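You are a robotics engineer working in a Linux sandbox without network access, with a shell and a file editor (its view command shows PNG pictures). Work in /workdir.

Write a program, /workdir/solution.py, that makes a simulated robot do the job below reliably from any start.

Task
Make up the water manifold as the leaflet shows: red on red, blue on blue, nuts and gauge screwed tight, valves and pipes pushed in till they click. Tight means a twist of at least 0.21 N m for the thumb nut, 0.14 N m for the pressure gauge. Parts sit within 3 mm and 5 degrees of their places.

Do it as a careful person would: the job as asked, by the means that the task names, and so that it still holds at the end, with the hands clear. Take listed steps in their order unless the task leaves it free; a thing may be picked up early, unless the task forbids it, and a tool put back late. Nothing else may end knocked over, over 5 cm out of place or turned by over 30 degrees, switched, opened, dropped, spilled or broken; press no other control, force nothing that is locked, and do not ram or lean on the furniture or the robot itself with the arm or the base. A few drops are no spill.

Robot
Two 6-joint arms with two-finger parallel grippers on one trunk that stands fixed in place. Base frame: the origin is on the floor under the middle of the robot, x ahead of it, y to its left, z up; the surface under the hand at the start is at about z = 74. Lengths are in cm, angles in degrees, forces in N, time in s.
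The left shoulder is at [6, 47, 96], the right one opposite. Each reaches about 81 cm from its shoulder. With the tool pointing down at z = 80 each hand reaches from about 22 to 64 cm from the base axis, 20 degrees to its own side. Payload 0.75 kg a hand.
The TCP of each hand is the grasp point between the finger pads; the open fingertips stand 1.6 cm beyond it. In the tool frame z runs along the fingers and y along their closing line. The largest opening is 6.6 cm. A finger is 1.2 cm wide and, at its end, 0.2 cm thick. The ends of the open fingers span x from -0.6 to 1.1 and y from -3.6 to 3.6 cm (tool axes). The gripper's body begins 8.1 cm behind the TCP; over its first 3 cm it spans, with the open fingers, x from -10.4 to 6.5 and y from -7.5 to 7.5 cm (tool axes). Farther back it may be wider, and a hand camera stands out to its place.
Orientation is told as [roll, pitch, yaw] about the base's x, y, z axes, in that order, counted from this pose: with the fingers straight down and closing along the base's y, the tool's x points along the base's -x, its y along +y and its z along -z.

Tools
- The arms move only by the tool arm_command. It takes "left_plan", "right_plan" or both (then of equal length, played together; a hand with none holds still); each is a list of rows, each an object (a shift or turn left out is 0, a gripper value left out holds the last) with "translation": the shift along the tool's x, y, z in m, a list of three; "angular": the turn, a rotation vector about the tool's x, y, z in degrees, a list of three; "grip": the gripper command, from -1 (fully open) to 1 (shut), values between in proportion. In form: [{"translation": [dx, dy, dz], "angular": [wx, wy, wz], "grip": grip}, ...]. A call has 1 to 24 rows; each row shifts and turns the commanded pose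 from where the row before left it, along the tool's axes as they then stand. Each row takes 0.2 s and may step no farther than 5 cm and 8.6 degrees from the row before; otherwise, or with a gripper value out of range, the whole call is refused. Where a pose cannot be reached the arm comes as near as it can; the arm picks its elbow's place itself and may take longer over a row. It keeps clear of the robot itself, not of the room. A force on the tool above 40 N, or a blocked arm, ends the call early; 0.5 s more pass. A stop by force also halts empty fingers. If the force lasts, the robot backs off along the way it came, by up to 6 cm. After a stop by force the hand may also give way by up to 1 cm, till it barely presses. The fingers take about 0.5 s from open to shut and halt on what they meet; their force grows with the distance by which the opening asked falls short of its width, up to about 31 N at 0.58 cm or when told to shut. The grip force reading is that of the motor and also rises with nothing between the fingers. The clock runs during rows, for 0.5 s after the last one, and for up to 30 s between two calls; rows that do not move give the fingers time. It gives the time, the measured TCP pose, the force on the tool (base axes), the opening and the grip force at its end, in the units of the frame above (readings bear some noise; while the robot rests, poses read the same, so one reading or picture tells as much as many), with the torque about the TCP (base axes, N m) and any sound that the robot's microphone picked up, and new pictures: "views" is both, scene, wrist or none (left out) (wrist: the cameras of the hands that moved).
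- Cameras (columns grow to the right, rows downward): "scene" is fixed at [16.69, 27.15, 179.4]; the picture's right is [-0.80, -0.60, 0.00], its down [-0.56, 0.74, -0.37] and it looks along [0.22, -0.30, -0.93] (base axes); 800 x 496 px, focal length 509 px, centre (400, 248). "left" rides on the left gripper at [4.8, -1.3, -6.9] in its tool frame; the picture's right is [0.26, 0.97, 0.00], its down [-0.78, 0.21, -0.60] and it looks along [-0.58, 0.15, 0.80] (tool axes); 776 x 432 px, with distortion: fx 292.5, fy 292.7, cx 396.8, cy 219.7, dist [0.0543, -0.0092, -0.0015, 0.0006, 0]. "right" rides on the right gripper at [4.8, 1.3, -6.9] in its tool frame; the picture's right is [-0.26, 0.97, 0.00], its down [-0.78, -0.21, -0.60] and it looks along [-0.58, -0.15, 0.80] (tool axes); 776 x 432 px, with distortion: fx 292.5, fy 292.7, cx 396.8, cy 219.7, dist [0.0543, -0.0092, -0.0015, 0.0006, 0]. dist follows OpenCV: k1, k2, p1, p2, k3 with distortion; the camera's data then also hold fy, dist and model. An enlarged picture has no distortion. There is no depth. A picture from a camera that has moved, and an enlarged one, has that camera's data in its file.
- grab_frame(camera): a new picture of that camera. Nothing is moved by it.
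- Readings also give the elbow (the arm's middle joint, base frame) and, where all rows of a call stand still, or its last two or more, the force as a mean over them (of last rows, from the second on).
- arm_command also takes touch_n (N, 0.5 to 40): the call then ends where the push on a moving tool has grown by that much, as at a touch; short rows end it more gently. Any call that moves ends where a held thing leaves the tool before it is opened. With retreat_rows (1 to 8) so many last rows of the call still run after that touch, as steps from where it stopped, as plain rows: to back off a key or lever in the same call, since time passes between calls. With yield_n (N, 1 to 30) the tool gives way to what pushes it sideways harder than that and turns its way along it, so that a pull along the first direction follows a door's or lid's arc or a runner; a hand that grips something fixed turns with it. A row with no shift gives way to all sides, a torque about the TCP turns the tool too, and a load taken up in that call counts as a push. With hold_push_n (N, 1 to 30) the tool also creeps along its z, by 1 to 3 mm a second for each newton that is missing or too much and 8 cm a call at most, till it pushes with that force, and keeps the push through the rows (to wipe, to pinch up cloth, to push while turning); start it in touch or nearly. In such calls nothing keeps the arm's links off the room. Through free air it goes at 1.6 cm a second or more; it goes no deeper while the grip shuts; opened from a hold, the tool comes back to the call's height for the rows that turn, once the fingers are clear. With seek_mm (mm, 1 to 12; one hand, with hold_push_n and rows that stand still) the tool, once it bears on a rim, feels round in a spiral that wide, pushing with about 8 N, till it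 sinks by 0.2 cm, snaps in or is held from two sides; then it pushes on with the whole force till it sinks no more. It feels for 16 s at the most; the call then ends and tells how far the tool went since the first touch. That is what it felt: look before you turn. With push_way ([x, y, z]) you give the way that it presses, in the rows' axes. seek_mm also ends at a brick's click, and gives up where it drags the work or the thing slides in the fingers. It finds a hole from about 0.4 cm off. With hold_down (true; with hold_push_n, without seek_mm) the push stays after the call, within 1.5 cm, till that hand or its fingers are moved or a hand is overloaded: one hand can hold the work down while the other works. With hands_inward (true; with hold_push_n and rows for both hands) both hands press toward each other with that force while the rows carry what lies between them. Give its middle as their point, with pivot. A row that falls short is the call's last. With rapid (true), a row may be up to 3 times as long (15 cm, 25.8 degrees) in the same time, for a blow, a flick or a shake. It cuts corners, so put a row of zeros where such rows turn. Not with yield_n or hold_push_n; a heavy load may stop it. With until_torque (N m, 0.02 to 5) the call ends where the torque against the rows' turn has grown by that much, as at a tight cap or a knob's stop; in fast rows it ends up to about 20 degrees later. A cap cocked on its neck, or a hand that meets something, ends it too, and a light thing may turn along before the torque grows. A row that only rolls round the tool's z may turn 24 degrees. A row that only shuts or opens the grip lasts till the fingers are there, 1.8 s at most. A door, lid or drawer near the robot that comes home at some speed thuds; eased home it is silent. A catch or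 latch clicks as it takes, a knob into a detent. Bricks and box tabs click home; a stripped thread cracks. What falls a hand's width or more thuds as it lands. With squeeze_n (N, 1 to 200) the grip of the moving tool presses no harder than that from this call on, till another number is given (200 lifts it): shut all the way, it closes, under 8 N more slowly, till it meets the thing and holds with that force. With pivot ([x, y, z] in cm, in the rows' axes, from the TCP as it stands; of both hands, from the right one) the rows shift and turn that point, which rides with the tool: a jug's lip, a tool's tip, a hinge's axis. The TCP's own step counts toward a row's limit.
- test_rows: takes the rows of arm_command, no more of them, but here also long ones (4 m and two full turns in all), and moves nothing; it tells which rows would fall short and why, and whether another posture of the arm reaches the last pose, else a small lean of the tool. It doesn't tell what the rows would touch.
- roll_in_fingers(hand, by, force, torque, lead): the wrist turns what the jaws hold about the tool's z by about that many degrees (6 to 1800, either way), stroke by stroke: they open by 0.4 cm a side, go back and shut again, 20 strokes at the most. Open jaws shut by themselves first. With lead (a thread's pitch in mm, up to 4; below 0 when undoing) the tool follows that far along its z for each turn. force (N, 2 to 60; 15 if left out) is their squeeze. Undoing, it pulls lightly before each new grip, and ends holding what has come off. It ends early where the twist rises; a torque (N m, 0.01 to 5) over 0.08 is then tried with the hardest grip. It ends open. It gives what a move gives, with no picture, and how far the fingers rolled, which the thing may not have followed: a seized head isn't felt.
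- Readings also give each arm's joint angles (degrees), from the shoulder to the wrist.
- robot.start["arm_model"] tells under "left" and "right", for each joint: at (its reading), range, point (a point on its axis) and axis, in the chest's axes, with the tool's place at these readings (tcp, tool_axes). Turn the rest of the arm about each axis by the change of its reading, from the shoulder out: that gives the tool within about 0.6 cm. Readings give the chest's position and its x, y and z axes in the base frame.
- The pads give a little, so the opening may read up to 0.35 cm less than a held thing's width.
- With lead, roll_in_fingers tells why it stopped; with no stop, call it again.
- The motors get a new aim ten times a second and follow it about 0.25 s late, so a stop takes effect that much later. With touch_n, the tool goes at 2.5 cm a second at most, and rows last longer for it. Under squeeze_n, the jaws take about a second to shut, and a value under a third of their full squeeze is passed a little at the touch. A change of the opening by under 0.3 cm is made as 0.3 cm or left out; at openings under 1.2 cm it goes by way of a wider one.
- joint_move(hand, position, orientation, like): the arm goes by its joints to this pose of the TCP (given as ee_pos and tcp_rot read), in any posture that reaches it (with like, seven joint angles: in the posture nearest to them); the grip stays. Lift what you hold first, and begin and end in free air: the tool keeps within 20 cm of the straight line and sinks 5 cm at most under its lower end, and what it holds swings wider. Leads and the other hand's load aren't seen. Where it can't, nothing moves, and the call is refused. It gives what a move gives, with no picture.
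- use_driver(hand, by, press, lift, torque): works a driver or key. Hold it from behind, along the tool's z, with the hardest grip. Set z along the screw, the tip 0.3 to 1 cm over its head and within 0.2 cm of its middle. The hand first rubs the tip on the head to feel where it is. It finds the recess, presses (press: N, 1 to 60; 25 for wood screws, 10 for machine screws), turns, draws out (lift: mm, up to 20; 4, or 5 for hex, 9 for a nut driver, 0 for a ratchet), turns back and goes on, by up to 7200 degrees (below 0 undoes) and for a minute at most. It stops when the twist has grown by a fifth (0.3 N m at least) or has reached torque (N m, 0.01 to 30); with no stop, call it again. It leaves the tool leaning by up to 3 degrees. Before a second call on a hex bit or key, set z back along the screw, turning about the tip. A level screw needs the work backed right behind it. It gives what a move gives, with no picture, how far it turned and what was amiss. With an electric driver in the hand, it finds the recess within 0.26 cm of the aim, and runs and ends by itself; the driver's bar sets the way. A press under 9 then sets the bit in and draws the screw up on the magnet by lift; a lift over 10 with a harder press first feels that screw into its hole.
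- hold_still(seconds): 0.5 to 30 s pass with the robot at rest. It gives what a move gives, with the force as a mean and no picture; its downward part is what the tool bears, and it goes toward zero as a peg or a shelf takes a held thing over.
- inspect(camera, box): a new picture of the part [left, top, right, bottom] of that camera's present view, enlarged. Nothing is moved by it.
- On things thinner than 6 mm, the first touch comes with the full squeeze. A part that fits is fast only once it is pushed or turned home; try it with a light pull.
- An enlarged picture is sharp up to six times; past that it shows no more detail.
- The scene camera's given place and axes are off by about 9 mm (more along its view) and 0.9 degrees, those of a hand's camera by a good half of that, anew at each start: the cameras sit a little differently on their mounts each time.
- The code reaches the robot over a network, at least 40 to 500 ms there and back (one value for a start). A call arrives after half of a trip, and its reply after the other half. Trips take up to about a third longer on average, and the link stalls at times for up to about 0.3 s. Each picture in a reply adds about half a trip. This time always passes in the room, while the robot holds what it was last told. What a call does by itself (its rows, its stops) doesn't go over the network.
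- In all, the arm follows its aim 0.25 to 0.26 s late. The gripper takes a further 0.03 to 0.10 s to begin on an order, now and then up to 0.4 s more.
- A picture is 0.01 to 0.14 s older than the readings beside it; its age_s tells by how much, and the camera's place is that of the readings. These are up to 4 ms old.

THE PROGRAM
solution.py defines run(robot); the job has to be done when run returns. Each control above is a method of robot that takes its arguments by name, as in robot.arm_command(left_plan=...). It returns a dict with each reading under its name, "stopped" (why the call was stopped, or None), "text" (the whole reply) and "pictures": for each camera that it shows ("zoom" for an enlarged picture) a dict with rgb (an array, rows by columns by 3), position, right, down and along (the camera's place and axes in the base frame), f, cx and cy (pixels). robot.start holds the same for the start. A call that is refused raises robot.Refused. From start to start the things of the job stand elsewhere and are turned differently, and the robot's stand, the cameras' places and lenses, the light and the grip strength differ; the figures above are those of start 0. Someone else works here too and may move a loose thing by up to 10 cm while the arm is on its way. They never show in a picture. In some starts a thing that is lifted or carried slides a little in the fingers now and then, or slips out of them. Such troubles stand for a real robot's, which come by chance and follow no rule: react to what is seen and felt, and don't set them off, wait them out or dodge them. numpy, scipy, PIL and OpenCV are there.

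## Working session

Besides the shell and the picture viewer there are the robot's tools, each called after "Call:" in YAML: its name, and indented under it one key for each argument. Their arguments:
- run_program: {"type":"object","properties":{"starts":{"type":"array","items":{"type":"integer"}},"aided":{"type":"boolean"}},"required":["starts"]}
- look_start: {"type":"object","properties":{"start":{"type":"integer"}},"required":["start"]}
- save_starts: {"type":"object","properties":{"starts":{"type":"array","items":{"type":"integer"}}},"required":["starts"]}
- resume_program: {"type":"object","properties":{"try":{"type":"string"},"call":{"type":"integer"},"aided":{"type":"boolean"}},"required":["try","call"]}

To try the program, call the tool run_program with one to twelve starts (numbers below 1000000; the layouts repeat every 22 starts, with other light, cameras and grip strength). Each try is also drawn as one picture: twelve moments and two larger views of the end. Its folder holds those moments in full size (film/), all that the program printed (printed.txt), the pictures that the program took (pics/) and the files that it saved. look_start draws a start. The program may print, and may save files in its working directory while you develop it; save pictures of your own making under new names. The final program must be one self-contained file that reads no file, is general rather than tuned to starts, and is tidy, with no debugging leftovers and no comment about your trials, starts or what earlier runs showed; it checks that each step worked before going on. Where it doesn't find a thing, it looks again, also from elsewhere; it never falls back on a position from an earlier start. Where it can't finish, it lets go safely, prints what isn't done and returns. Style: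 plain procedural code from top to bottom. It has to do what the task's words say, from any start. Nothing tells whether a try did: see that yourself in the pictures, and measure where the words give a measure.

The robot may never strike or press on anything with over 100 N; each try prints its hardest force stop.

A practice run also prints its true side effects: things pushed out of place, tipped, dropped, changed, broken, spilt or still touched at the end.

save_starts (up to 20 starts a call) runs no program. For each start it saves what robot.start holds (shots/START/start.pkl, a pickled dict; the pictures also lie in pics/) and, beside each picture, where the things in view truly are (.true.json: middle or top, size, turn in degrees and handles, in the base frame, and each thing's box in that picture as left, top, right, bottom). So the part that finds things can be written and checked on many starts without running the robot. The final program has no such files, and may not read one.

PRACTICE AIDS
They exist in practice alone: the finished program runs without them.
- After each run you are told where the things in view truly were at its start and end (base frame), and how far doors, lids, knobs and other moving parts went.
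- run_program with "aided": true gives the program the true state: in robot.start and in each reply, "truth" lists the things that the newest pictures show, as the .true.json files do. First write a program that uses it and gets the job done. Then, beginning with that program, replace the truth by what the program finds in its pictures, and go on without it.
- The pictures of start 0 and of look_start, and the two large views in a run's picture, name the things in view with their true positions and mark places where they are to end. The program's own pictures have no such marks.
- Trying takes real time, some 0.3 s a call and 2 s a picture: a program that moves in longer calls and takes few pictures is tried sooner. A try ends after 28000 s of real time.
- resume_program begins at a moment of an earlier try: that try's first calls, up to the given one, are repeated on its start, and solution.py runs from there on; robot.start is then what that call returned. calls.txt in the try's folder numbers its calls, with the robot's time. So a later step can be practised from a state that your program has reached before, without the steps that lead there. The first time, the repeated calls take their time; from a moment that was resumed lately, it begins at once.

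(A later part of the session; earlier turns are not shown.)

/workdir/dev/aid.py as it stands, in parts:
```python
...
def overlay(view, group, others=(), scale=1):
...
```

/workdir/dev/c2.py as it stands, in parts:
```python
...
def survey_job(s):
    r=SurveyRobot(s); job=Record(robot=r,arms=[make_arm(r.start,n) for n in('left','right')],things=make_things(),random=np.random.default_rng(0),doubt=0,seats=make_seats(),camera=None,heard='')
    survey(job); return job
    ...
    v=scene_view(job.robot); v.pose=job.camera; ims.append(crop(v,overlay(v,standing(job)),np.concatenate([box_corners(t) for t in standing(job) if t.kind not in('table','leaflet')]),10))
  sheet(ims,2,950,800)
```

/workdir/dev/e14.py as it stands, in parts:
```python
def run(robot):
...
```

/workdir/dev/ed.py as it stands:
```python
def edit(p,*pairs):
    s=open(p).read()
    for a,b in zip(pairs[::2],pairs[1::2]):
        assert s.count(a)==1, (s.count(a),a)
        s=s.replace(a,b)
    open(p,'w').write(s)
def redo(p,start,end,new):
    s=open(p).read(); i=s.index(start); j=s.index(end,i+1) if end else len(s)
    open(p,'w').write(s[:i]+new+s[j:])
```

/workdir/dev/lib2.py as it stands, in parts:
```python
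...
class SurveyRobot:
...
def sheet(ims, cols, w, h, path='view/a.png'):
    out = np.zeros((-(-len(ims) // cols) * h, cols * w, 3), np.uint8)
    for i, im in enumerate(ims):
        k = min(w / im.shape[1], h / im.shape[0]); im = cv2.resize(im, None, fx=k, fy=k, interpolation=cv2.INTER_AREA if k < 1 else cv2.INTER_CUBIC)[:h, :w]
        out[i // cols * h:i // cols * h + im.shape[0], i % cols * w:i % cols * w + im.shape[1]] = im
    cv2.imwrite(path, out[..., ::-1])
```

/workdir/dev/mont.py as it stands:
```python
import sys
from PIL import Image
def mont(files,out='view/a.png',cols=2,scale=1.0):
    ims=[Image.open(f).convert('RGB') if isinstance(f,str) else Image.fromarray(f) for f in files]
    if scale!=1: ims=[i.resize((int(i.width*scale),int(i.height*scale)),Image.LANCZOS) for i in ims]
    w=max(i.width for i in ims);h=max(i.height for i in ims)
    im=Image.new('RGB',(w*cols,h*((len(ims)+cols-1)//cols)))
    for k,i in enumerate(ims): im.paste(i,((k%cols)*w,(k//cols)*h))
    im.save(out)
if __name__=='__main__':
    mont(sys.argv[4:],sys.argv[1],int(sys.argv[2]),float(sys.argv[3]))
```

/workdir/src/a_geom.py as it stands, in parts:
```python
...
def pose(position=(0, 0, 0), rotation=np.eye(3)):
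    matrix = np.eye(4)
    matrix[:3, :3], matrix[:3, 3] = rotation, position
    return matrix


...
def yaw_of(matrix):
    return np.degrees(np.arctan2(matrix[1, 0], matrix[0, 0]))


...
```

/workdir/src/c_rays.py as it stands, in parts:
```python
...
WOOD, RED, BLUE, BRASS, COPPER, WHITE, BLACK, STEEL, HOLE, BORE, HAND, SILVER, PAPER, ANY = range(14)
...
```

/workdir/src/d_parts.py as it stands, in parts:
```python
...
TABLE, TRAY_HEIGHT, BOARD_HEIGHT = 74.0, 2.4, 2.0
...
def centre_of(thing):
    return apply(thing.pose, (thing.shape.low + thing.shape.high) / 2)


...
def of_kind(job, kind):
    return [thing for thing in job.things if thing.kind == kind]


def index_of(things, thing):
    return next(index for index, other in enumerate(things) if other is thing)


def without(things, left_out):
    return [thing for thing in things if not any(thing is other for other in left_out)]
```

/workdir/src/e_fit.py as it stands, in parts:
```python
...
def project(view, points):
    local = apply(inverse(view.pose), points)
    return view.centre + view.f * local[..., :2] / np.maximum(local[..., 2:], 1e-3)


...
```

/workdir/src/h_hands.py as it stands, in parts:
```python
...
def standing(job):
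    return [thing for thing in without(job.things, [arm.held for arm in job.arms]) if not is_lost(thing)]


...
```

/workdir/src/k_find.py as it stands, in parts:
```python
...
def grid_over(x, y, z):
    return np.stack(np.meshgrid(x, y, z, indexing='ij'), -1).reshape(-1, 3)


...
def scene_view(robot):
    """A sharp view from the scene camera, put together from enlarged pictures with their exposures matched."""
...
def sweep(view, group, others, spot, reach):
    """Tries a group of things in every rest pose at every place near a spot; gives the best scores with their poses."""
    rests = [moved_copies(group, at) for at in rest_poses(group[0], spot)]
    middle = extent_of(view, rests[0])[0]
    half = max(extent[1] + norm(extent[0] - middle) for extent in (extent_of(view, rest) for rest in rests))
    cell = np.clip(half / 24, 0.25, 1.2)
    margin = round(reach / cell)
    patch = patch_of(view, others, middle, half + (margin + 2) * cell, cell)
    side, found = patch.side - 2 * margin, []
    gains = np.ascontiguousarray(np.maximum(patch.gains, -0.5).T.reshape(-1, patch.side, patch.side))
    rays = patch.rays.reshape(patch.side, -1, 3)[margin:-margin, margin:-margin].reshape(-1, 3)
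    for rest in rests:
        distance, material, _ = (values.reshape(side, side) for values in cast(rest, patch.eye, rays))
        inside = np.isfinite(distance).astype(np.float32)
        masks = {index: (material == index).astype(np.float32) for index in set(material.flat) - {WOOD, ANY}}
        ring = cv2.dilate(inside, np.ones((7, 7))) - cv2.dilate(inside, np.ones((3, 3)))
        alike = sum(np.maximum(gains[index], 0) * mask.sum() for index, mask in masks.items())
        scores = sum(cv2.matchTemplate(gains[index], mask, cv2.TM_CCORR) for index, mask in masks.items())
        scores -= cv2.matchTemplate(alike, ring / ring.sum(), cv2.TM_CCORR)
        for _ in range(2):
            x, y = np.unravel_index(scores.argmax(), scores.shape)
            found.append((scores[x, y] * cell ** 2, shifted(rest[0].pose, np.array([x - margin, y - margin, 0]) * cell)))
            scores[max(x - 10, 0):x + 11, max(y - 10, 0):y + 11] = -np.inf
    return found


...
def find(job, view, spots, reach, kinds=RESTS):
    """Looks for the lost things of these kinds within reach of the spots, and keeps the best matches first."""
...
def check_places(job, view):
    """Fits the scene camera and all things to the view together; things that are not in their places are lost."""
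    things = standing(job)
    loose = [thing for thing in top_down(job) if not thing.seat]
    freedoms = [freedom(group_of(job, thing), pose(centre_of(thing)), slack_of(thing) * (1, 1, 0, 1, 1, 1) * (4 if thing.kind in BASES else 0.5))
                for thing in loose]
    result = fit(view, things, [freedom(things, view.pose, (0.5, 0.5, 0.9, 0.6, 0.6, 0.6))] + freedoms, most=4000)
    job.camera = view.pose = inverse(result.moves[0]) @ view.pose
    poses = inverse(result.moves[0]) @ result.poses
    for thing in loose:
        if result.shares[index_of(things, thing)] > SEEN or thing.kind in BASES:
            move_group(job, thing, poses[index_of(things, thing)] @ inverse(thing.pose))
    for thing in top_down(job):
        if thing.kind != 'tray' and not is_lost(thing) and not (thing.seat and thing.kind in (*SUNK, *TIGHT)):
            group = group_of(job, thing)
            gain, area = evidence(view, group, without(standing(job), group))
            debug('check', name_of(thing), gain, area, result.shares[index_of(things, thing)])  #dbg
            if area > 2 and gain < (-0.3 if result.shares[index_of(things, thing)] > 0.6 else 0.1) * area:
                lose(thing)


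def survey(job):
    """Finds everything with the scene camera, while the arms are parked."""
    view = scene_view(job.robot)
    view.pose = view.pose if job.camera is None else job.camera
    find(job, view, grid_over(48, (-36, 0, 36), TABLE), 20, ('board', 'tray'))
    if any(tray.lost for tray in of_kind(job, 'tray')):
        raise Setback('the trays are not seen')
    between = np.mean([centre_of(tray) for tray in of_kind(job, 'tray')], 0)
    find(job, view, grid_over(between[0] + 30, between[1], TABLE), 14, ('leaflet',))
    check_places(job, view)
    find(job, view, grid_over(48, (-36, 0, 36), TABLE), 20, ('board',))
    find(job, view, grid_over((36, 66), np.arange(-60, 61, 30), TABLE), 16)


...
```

View /workdir/view/a.png

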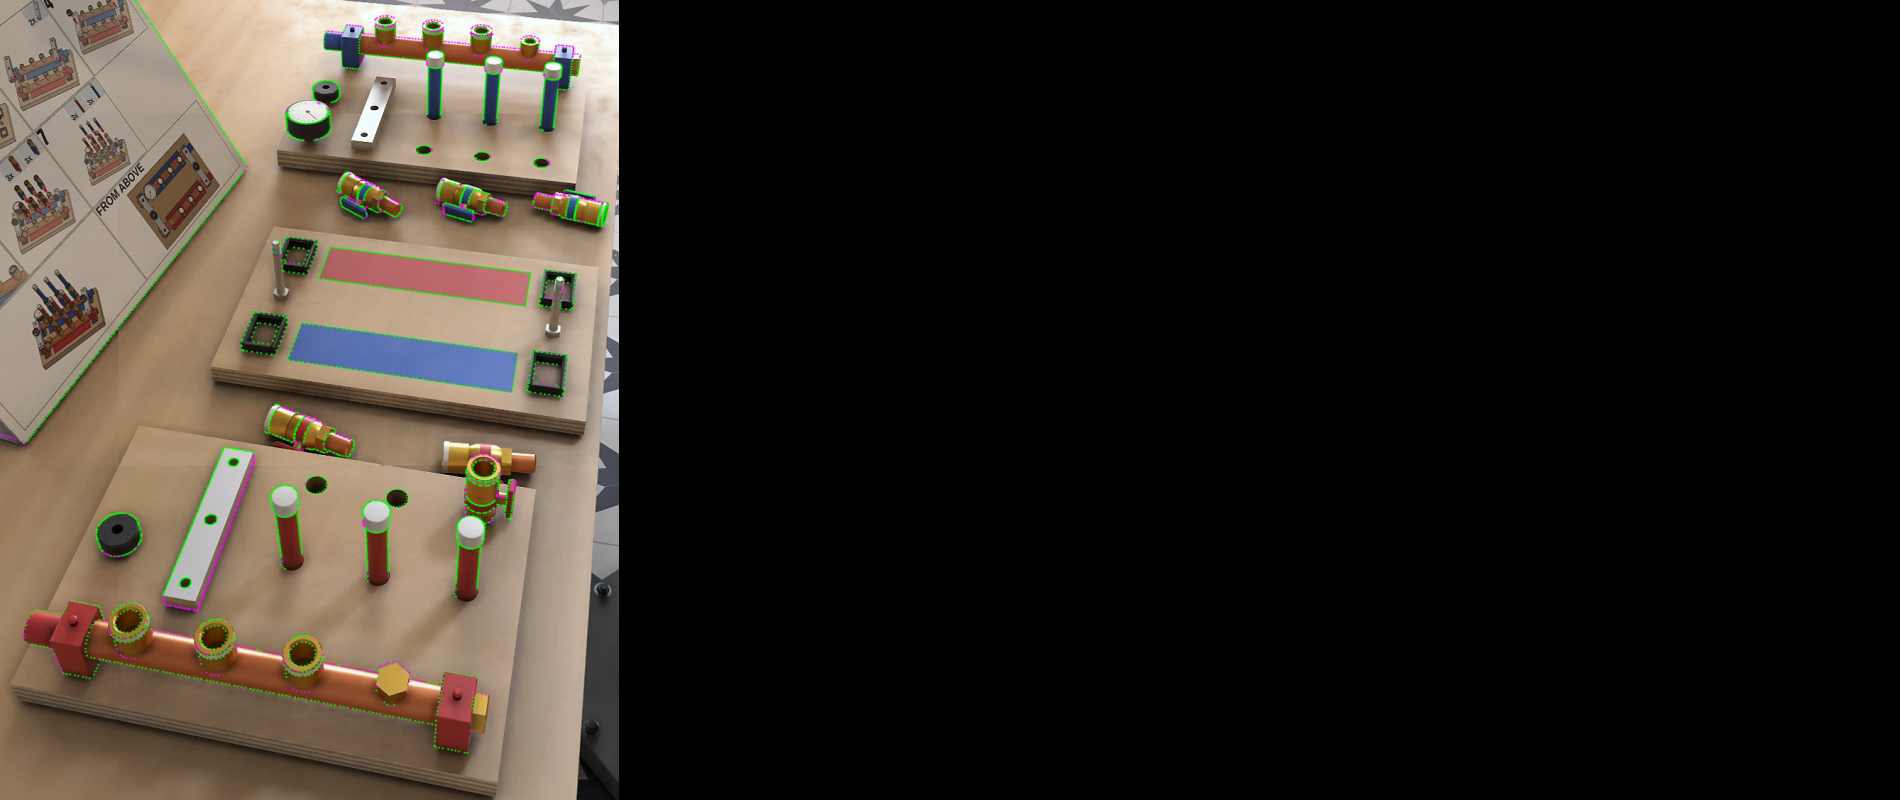

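```bash
cd /workdir && python3 - <<'E'
import sys; sys.path.insert(0,'dev')
from ed import *
p='src/k_find.py'
edit(p,"""np.maximum(patch.gains, -0.5).T""","""np.maximum(patch.gains, np.where(patch.expected == WOOD, -0.5, -0.1)[:, None]).T""",
"gains = np.ascontiguousarray(","floor = np.where(patch.expected == WOOD, -0.5, -0.1)[:, None]\n    gains = np.ascontiguousarray(",
"patch.gains, np.where(patch.expected == WOOD, -0.5, -0.1)[:, None]).T.reshape(-1, patch.side, patch.side))","patch.gains, floor).T.reshape(-1, patch.side, patch.side), np.float32)",
"gain < (-0.3 if result.shares[index_of(things, thing)] > 0.6 else 0.1) * area","gain < (-0.3 if result.shares[index_of(things, thing)] > 0.3 else 0.3) * area")
E
(time python3 dev/c2.py 23 24 25 26 27 2>&1 | cut -c1-320 && cp view/a.png view/b.png) & (sleep 3; sed 's#sheet(ims,2,950,800)#sheet(ims,2,950,800,"view/c.png")#' dev/c2.py > /tmp/c2b.py; python3 /tmp/c2b.py 28 29 30 31 32 2>&1 | cut -c1-320); wait
```

```text
23 44s lost ['red valve'] shift [ 1.21 -1.77] scale 1.001 yaw 0.5 med 0.06 [('red valve', [0.3, -5.4, -3.1])]
24 30s lost [] shift [ 0.39 -0.14] scale 1.000 yaw 0.0 med 0.12 []
25 34s lost [] shift [0.8 0.2] scale 0.999 yaw -0.4 med 0.12 []
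26 27s lost [] shift [ 0.44 -1.16] scale 0.998 yaw -0.3 med 0.14 []
27 30s lost [] shift [0.03 2.16] scale 0.999 yaw 1.1 med 0.14 []
28 30s lost [] shift [ 0.62 -0.18] scale 0.999 yaw 0.1 med 0.11 []
29 31s lost [] shift [ 1.1  -1.05] scale 0.999 yaw 0.4 med 0.13 []
30 23s lost [] shift [0.28 0.67] scale 1.000 yaw 0.8 med 0.10 []
31 45s lost [] shift [-0.48 -0.07] scale 1.001 yaw 0.7 med 0.07 []
32 41s lost [] shift [0.17 0.26] scale 0.997 yaw -0.1 med 0.10 []
real	2m47.562s
user	2m42.846s
sys	0m2.687s
```

```bash
cd /workdir && cat > /tmp/v.py <<'E'
exec(open('/workdir/dev/lib2.py').read())
ims=[]
for s in range(23,33):
    job=Record(**pickle.load(open(f'/tmp/job{s}.pkl','rb'))); r=SurveyRobot(s); v=scene_view(r); v.pose=job.camera
    print(s,[ (round(t.pose[0,3]),round(t.pose[1,3]),round(yaw_of(t.pose))) for t in of_kind(job,'leaflet')], end=' ')
    for t in standing(job):
        if t.kind in('valve','gauge') and t.base.kind!='tray':
            print(t.kind[0],t.pose[2,:3].round(2),end=' ')
            c=project(v,centre_of(t)[None])[0].astype(int); k=int(6*v.f/norm(centre_of(t)-v.pose[:3,3]))
            sub=Record(**vars(v)); sub.rgb=v.rgb[c[1]-k:c[1]+k,c[0]-k:c[0]+k]; sub.features=v.features[c[1]-k:c[1]+k,c[0]-k:c[0]+k]; sub.valid=v.valid[c[1]-k:c[1]+k,c[0]-k:c[0]+k]; sub.centre=v.centre-(c-k)
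            ims.append(overlay(sub,[t],without(standing(job),[t]),2))
    print()
sheet(ims,7,270,270)
E
python3 /tmp/v.py
```

```text
23 [(69, 9, -10)] v [ 0.8   0.59 -0.03] v [ 0.99  0.11 -0.03] v [ 0.97  0.24 -0.02] v [ 0.99  0.15 -0.  ] 
24 [(69, 3, -10)] v [ 1.    0.09 -0.04] 
25 [(66, 15, -4)] v [ 0.95 -0.31 -0.01] g [ 0. -0.  1.] 
26 [(69, 17, 7)] v [-0.37 -0.88  0.3 ] g [-0. -0.  1.] 
27 [(68, 0, -6)] v [ 1.    0.02 -0.02] g [-0.  0.  1.] 
28 [(75, 20, -14)] v [ 0.98  0.2  -0.05] v [1.   0.04 0.02] g [0. 0. 1.] 
29 [(69, 6, -4)] v [ 0.95 -0.31  0.02] g [0. 0. 1.] 
30 [(67, 6, 2)] 
31 [(71, 7, -3)] v [ 0.99  0.17 -0.01] v [ 0.97  0.26 -0.01] g [-0.  0.  1.] 
32 [(66, -1, -1)] v [ 0.96  0.28 -0.03] v [ 0.98  0.21 -0.02] g [ 0. -0.  1.] 
```

View /workdir/view/a.png

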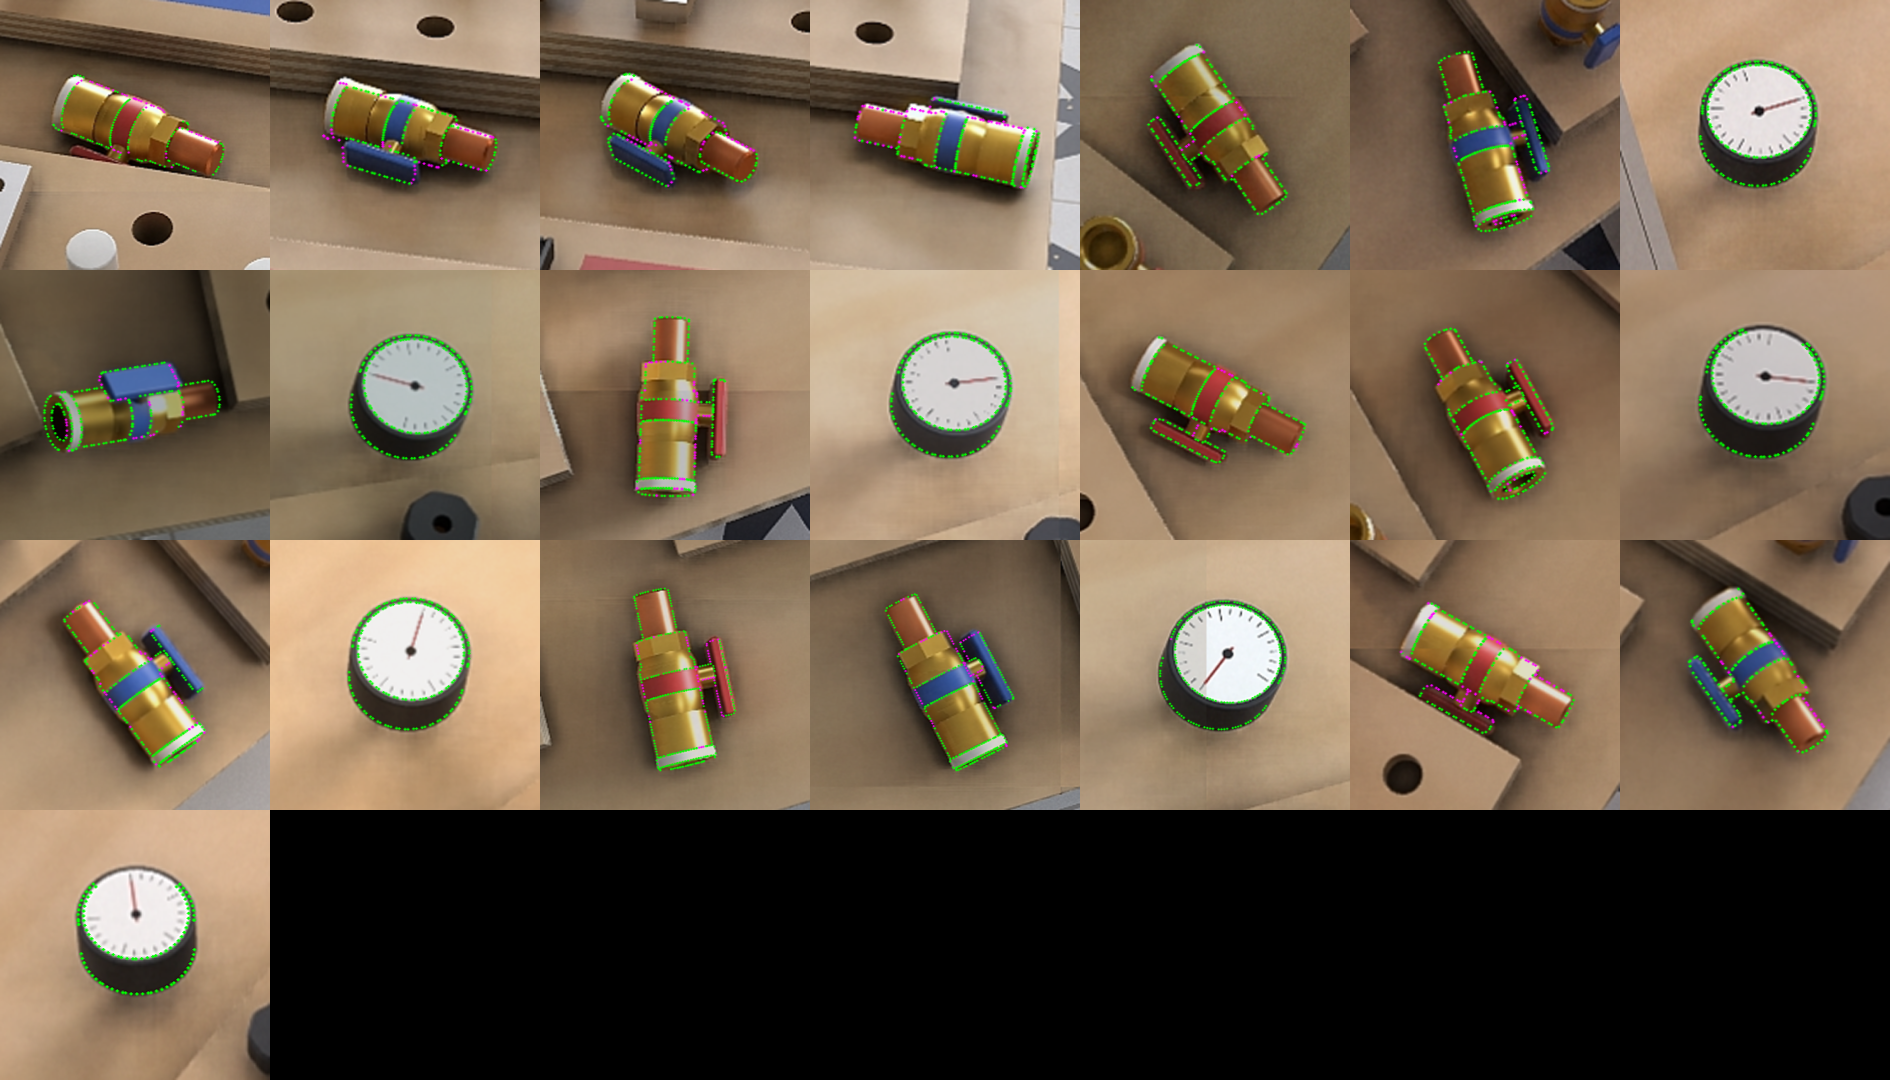

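```bash
cd /workdir && python3 - <<'E'
import sys; sys.path.insert(0,'dev')
from ed import *
p='src/k_find.py'
edit(p,"""    find(job, view, grid_over((36, 66), np.arange(-60, 61, 30), TABLE), 16)
""","""    for _ in range(2):
        find(job, view, grid_over((36, 66), np.arange(-60, 61, 30), TABLE), 16)
""")
E
cat > /tmp/p.py <<'E'
import sys; sys.argv=['x','-v']
__name__='x'
exec(open('/workdir/dev/c2.py').read())
import cProfile,pstats
cProfile.run('job=survey_job(23)','/tmp/prof')
pstats.Stats('/tmp/prof').sort_stats('cumtime').print_stats(22)
E
python3 /tmp/p.py 2>&1 | grep -v check | cut -c1-150
```

```text
 trial board True None 287.07 235.30 0.84 [42.66 10.03 74.  ] [0. 0. 1.]
 trial red tray True None 78.87 247.10 0.42 [46.34 48.08 74.  ] [0. 0. 1.]
 trial blue tray True None 52.95 445.24 0.40 [ 44.92 -32.77  74.  ] [0. 0. 1.]
 trial leaflet True None 581.36 2108.16 0.58 [69.33  8.29 74.  ] [0. 0. 1.]
 trial blue valve True None 17.68 32.62 0.75 [36.18 -7.89 75.44] [ 0.99  0.11 -0.03]
 trial blue valve True None 15.89 30.69 0.72 [47.22 -5.83 75.38] [ 0.97  0.24 -0.02]
 trial blue valve True None 14.58 29.60 0.79 [ 33.17 -10.36  75.24] [ 0.99  0.15 -0.  ]
 trial red valve True None 12.02 21.29 0.76 [45.2  26.46 75.89] [ 0.8   0.59 -0.03]
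 trial red valve False None 0.34 0.68 0.75 [45.31 26.02 75.41] [ 0.96  0.29 -0.02]
 trial red valve True None 8.98 14.89 0.92 [30.11 24.83 75.19] [0.98 0.18 0.02]
Sun Jan  3 00:39:47 2027    /tmp/prof

         7691004 function calls (7688383 primitive calls) in 43.528 seconds

   Ordered by: cumulative time
   List reduced from 478 to 22 due to restriction <22>

   ncalls  tottime  percall  cumtime  percall filename:lineno(function)
        1    0.000    0.000   43.539   43.539 {built-in method builtins.exec}
        1    0.000    0.000   43.539   43.539 <string>:1(<module>)
        1    0.000    0.000   43.539   43.539 <string>:4(survey_job)
        1    0.002    0.002   43.487   43.487 src/k_find.py:235(survey)
        5    0.002    0.000   42.429    8.486 src/k_find.py:188(find)
        7    0.019    0.003   40.603    5.800 src/k_find.py:161(trials_for)
       64    1.464    0.023   28.323    0.443 src/k_find.py:91(sweep)
     9684    2.108    0.000   18.492    0.002 src/c_rays.py:89(cast)
    47553    0.278    0.000   13.649    0.000 {built-in method builtins.sum}
    48695   12.474    0.000   12.474    0.000 {matchTemplate}
       44    0.009    0.000   10.945    0.249 src/k_find.py:140(try_pose)
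    48695    0.027    0.000   10.401    0.000 src/k_find.py:109(<genexpr>)
       89    0.224    0.003   10.387    0.117 src/e_fit.py:167(fit)
   246681    9.859    0.000    9.859    0.000 {method 'reduce' of 'numpy.ufunc' objects}
    18063    3.517    0.000    9.321    0.001 src/c_rays.py:64(hit_shape)
      266    0.005    0.000    5.324    0.020 src/e_fit.py:186(edges_now)
      266    0.115    0.000    5.288    0.020 src/e_fit.py:60(visible_edges)
      312    0.419    0.001    4.792    0.015 src/k_find.py:39(patch_of)
    54300    0.032    0.000    4.665    0.000 {method 'max' of 'numpy.ndarray' objects}
    71086    0.039    0.000    4.618    0.000 {method 'min' of 'numpy.ndarray' objects}
```

```bash
cd /workdir && grep -E "press|snap|put" runs/019*/debug.txt | cut -c1-60 | head -40; cat dev/t1.py
```

```text
#261 532s press 3 at 0.68 [ 0.11  0.03  0.68 -0.45 -0.33 -0.
#262 533s == arm_command stopped: None heard: snap
#262 533s press 9 at 0.10 [ 0.05  0.04  0.1  -0.16 -0.12  0.
#271 546s == put red valve True [ 0.05 -0.12  0.17 -0.39 -0.
#294 586s press 3 at 0.63 [ 0.07 -0.01  0.63 -0.51 -0.39  0.
#295 588s == arm_command stopped: None heard: snap
#295 588s press 9 at 0.05 [-0.01  0.1   0.05  0.1  -0.02  0.
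#300 595s == put red valve True [-0.13 -0.06  0.12 -0.31  0.
#322 636s press 3 at 0.51 [ 0.07 -0.05  0.51 -0.16 -0.64 -0.
#323 638s press 9 at 0.41 [ 0.06 -0.06  0.41 -0.09 -0.66 -0.
#324 640s == arm_command stopped: None heard: snap
#324 640s press 15 at -0.06 [ 0.03  0.04 -0.06  0.35 -0.5  -
#329 647s == put red valve True [-0.05  0.03  0.13 -0.49  0.
#353 699s press 3 at 0.57 [ 0.33  0.05  0.56  0.36 -1.19  0.
#354 701s == arm_command stopped: None heard: snap
#354 701s press 9 at 0.06 [ 0.1  -0.12  0.06 -0.24 -0.37  0.
#359 708s == put blue valve True [-0.01 -0.03  0.04 -0.24 -0
#386 758s press 3 at 0.63 [ 0.17 -0.01  0.63  0.   -0.25 -0.
#387 759s == arm_command stopped: None heard: snap
#387 759s press 9 at 0.05 [ 0.14 -0.04  0.05  0.04 -0.11 -0.
#394 769s == put blue valve True [ 0.09 -0.21  0.14 -1.37  0
#415 806s press 3 at 0.52 [ 0.06  0.16  0.52  0.04 -0.3  -0.
#416 807s == arm_command stopped: None heard: snap
#416 807s press 9 at 0.06 [ 0.02  0.14  0.06  0.07 -0.16  0.
#421 814s == put blue valve True [-0.   -0.11  0.08 -1.08 -1
#448 866s press 3 at -0.18 [ 0.05 -0.02 -0.18  0.28  0.21 -0
#449 868s == arm_command stopped: None heard: snap
#449 868s press 9 at -0.29 [ 0.   -0.04 -0.29  0.08  0.31  0
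#453 873s == put red pipe True [-0.02  0.01 -0.19 -0.13 -0.3
#478 917s press 3 at -0.22 [-0.   -0.03 -0.22  0.31  0.27  0
#479 919s == arm_command stopped: None heard: snap
#479 919s press 9 at -0.31 [ 0.01  0.01 -0.31  0.3   0.26 -0
#483 924s == put red pipe True [ 0.01  0.01 -0.15 -0.07  0.0
#509 968s press 3 at -0.10 [ 0.06 -0.07 -0.1  -0.1  -0.04  0
#510 970s == arm_command stopped: None heard: snap
#510 970s press 9 at -0.18 [-0.05  0.03 -0.18  0.26  0.29 -0
#514 975s == put red pipe True [-0.05 -0.04 -0.2  -0.19 -0.0
#546 1040s press 3 at -0.09 [ 0.16  0.09 -0.09  0.45  0.06 -
#547 1042s == arm_command stopped: None heard: snap
#547 1042s press 9 at -0.21 [ 0.1  -0.08 -0.21 -0.02  0.29  
exec(open('/workdir/dev/lib2.py').read())
def fake_job(s):
    st=pickle.load(open(f'shots/{s}/start.pkl','rb'))
    job=Record(robot=None,arms=[make_arm(st,n) for n in('left','right')],things=world_from_truth(truth_of(s)),random=np.random.default_rng(0),doubt=0,seats=make_seats())
    return job
def desc(route):
    h=route.hold; w=route.part.pose@route.spin@h
    return f'{name_of(route.part):12s} {route.arm.name:5s} cost {route.cost:5.1f} lean {angle_between(w[:3,2],-Z):3.0f} az {np.degrees(np.arctan2(-w[1,0],-w[0,0])):4.0f} n{len(route.places)}'
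if __name__=='__main__':
  job=fake_job(0); board=of_kind(job,'board')[0]
  for k in GRIP: 
    t=time.time(); g=grasps_of(k,RED if k in('header','valve','pipe') else None); print(k,len(g.tools),time.time()-t)
  print(len(hand_balls(4.0)))
  for seat in job.seats:
    t=time.time()
    for hop in range(4):
        parts=[p for p in job.things if p.kind==seat.kind and p.colour==seat.colour and not p.seat]
        try: route=best_route(job,parts,[place_of(seat,board)])
        except Setback as e: print(e); break
        arm,part=route.arm,route.part; d=desc(route)
        arm.held,arm.hold=part,inverse(route.hold)
        place,spin=best_place(arm,route); part.pose=pose_of(place)@spin; part.base=place.base; arm.held=None
        print(d,'->',place.base.kind,part.pose[:3,3],'%.1fs'%(time.time()-t))
        if place.seat: part.seat=seat; seat.part=part; break
```

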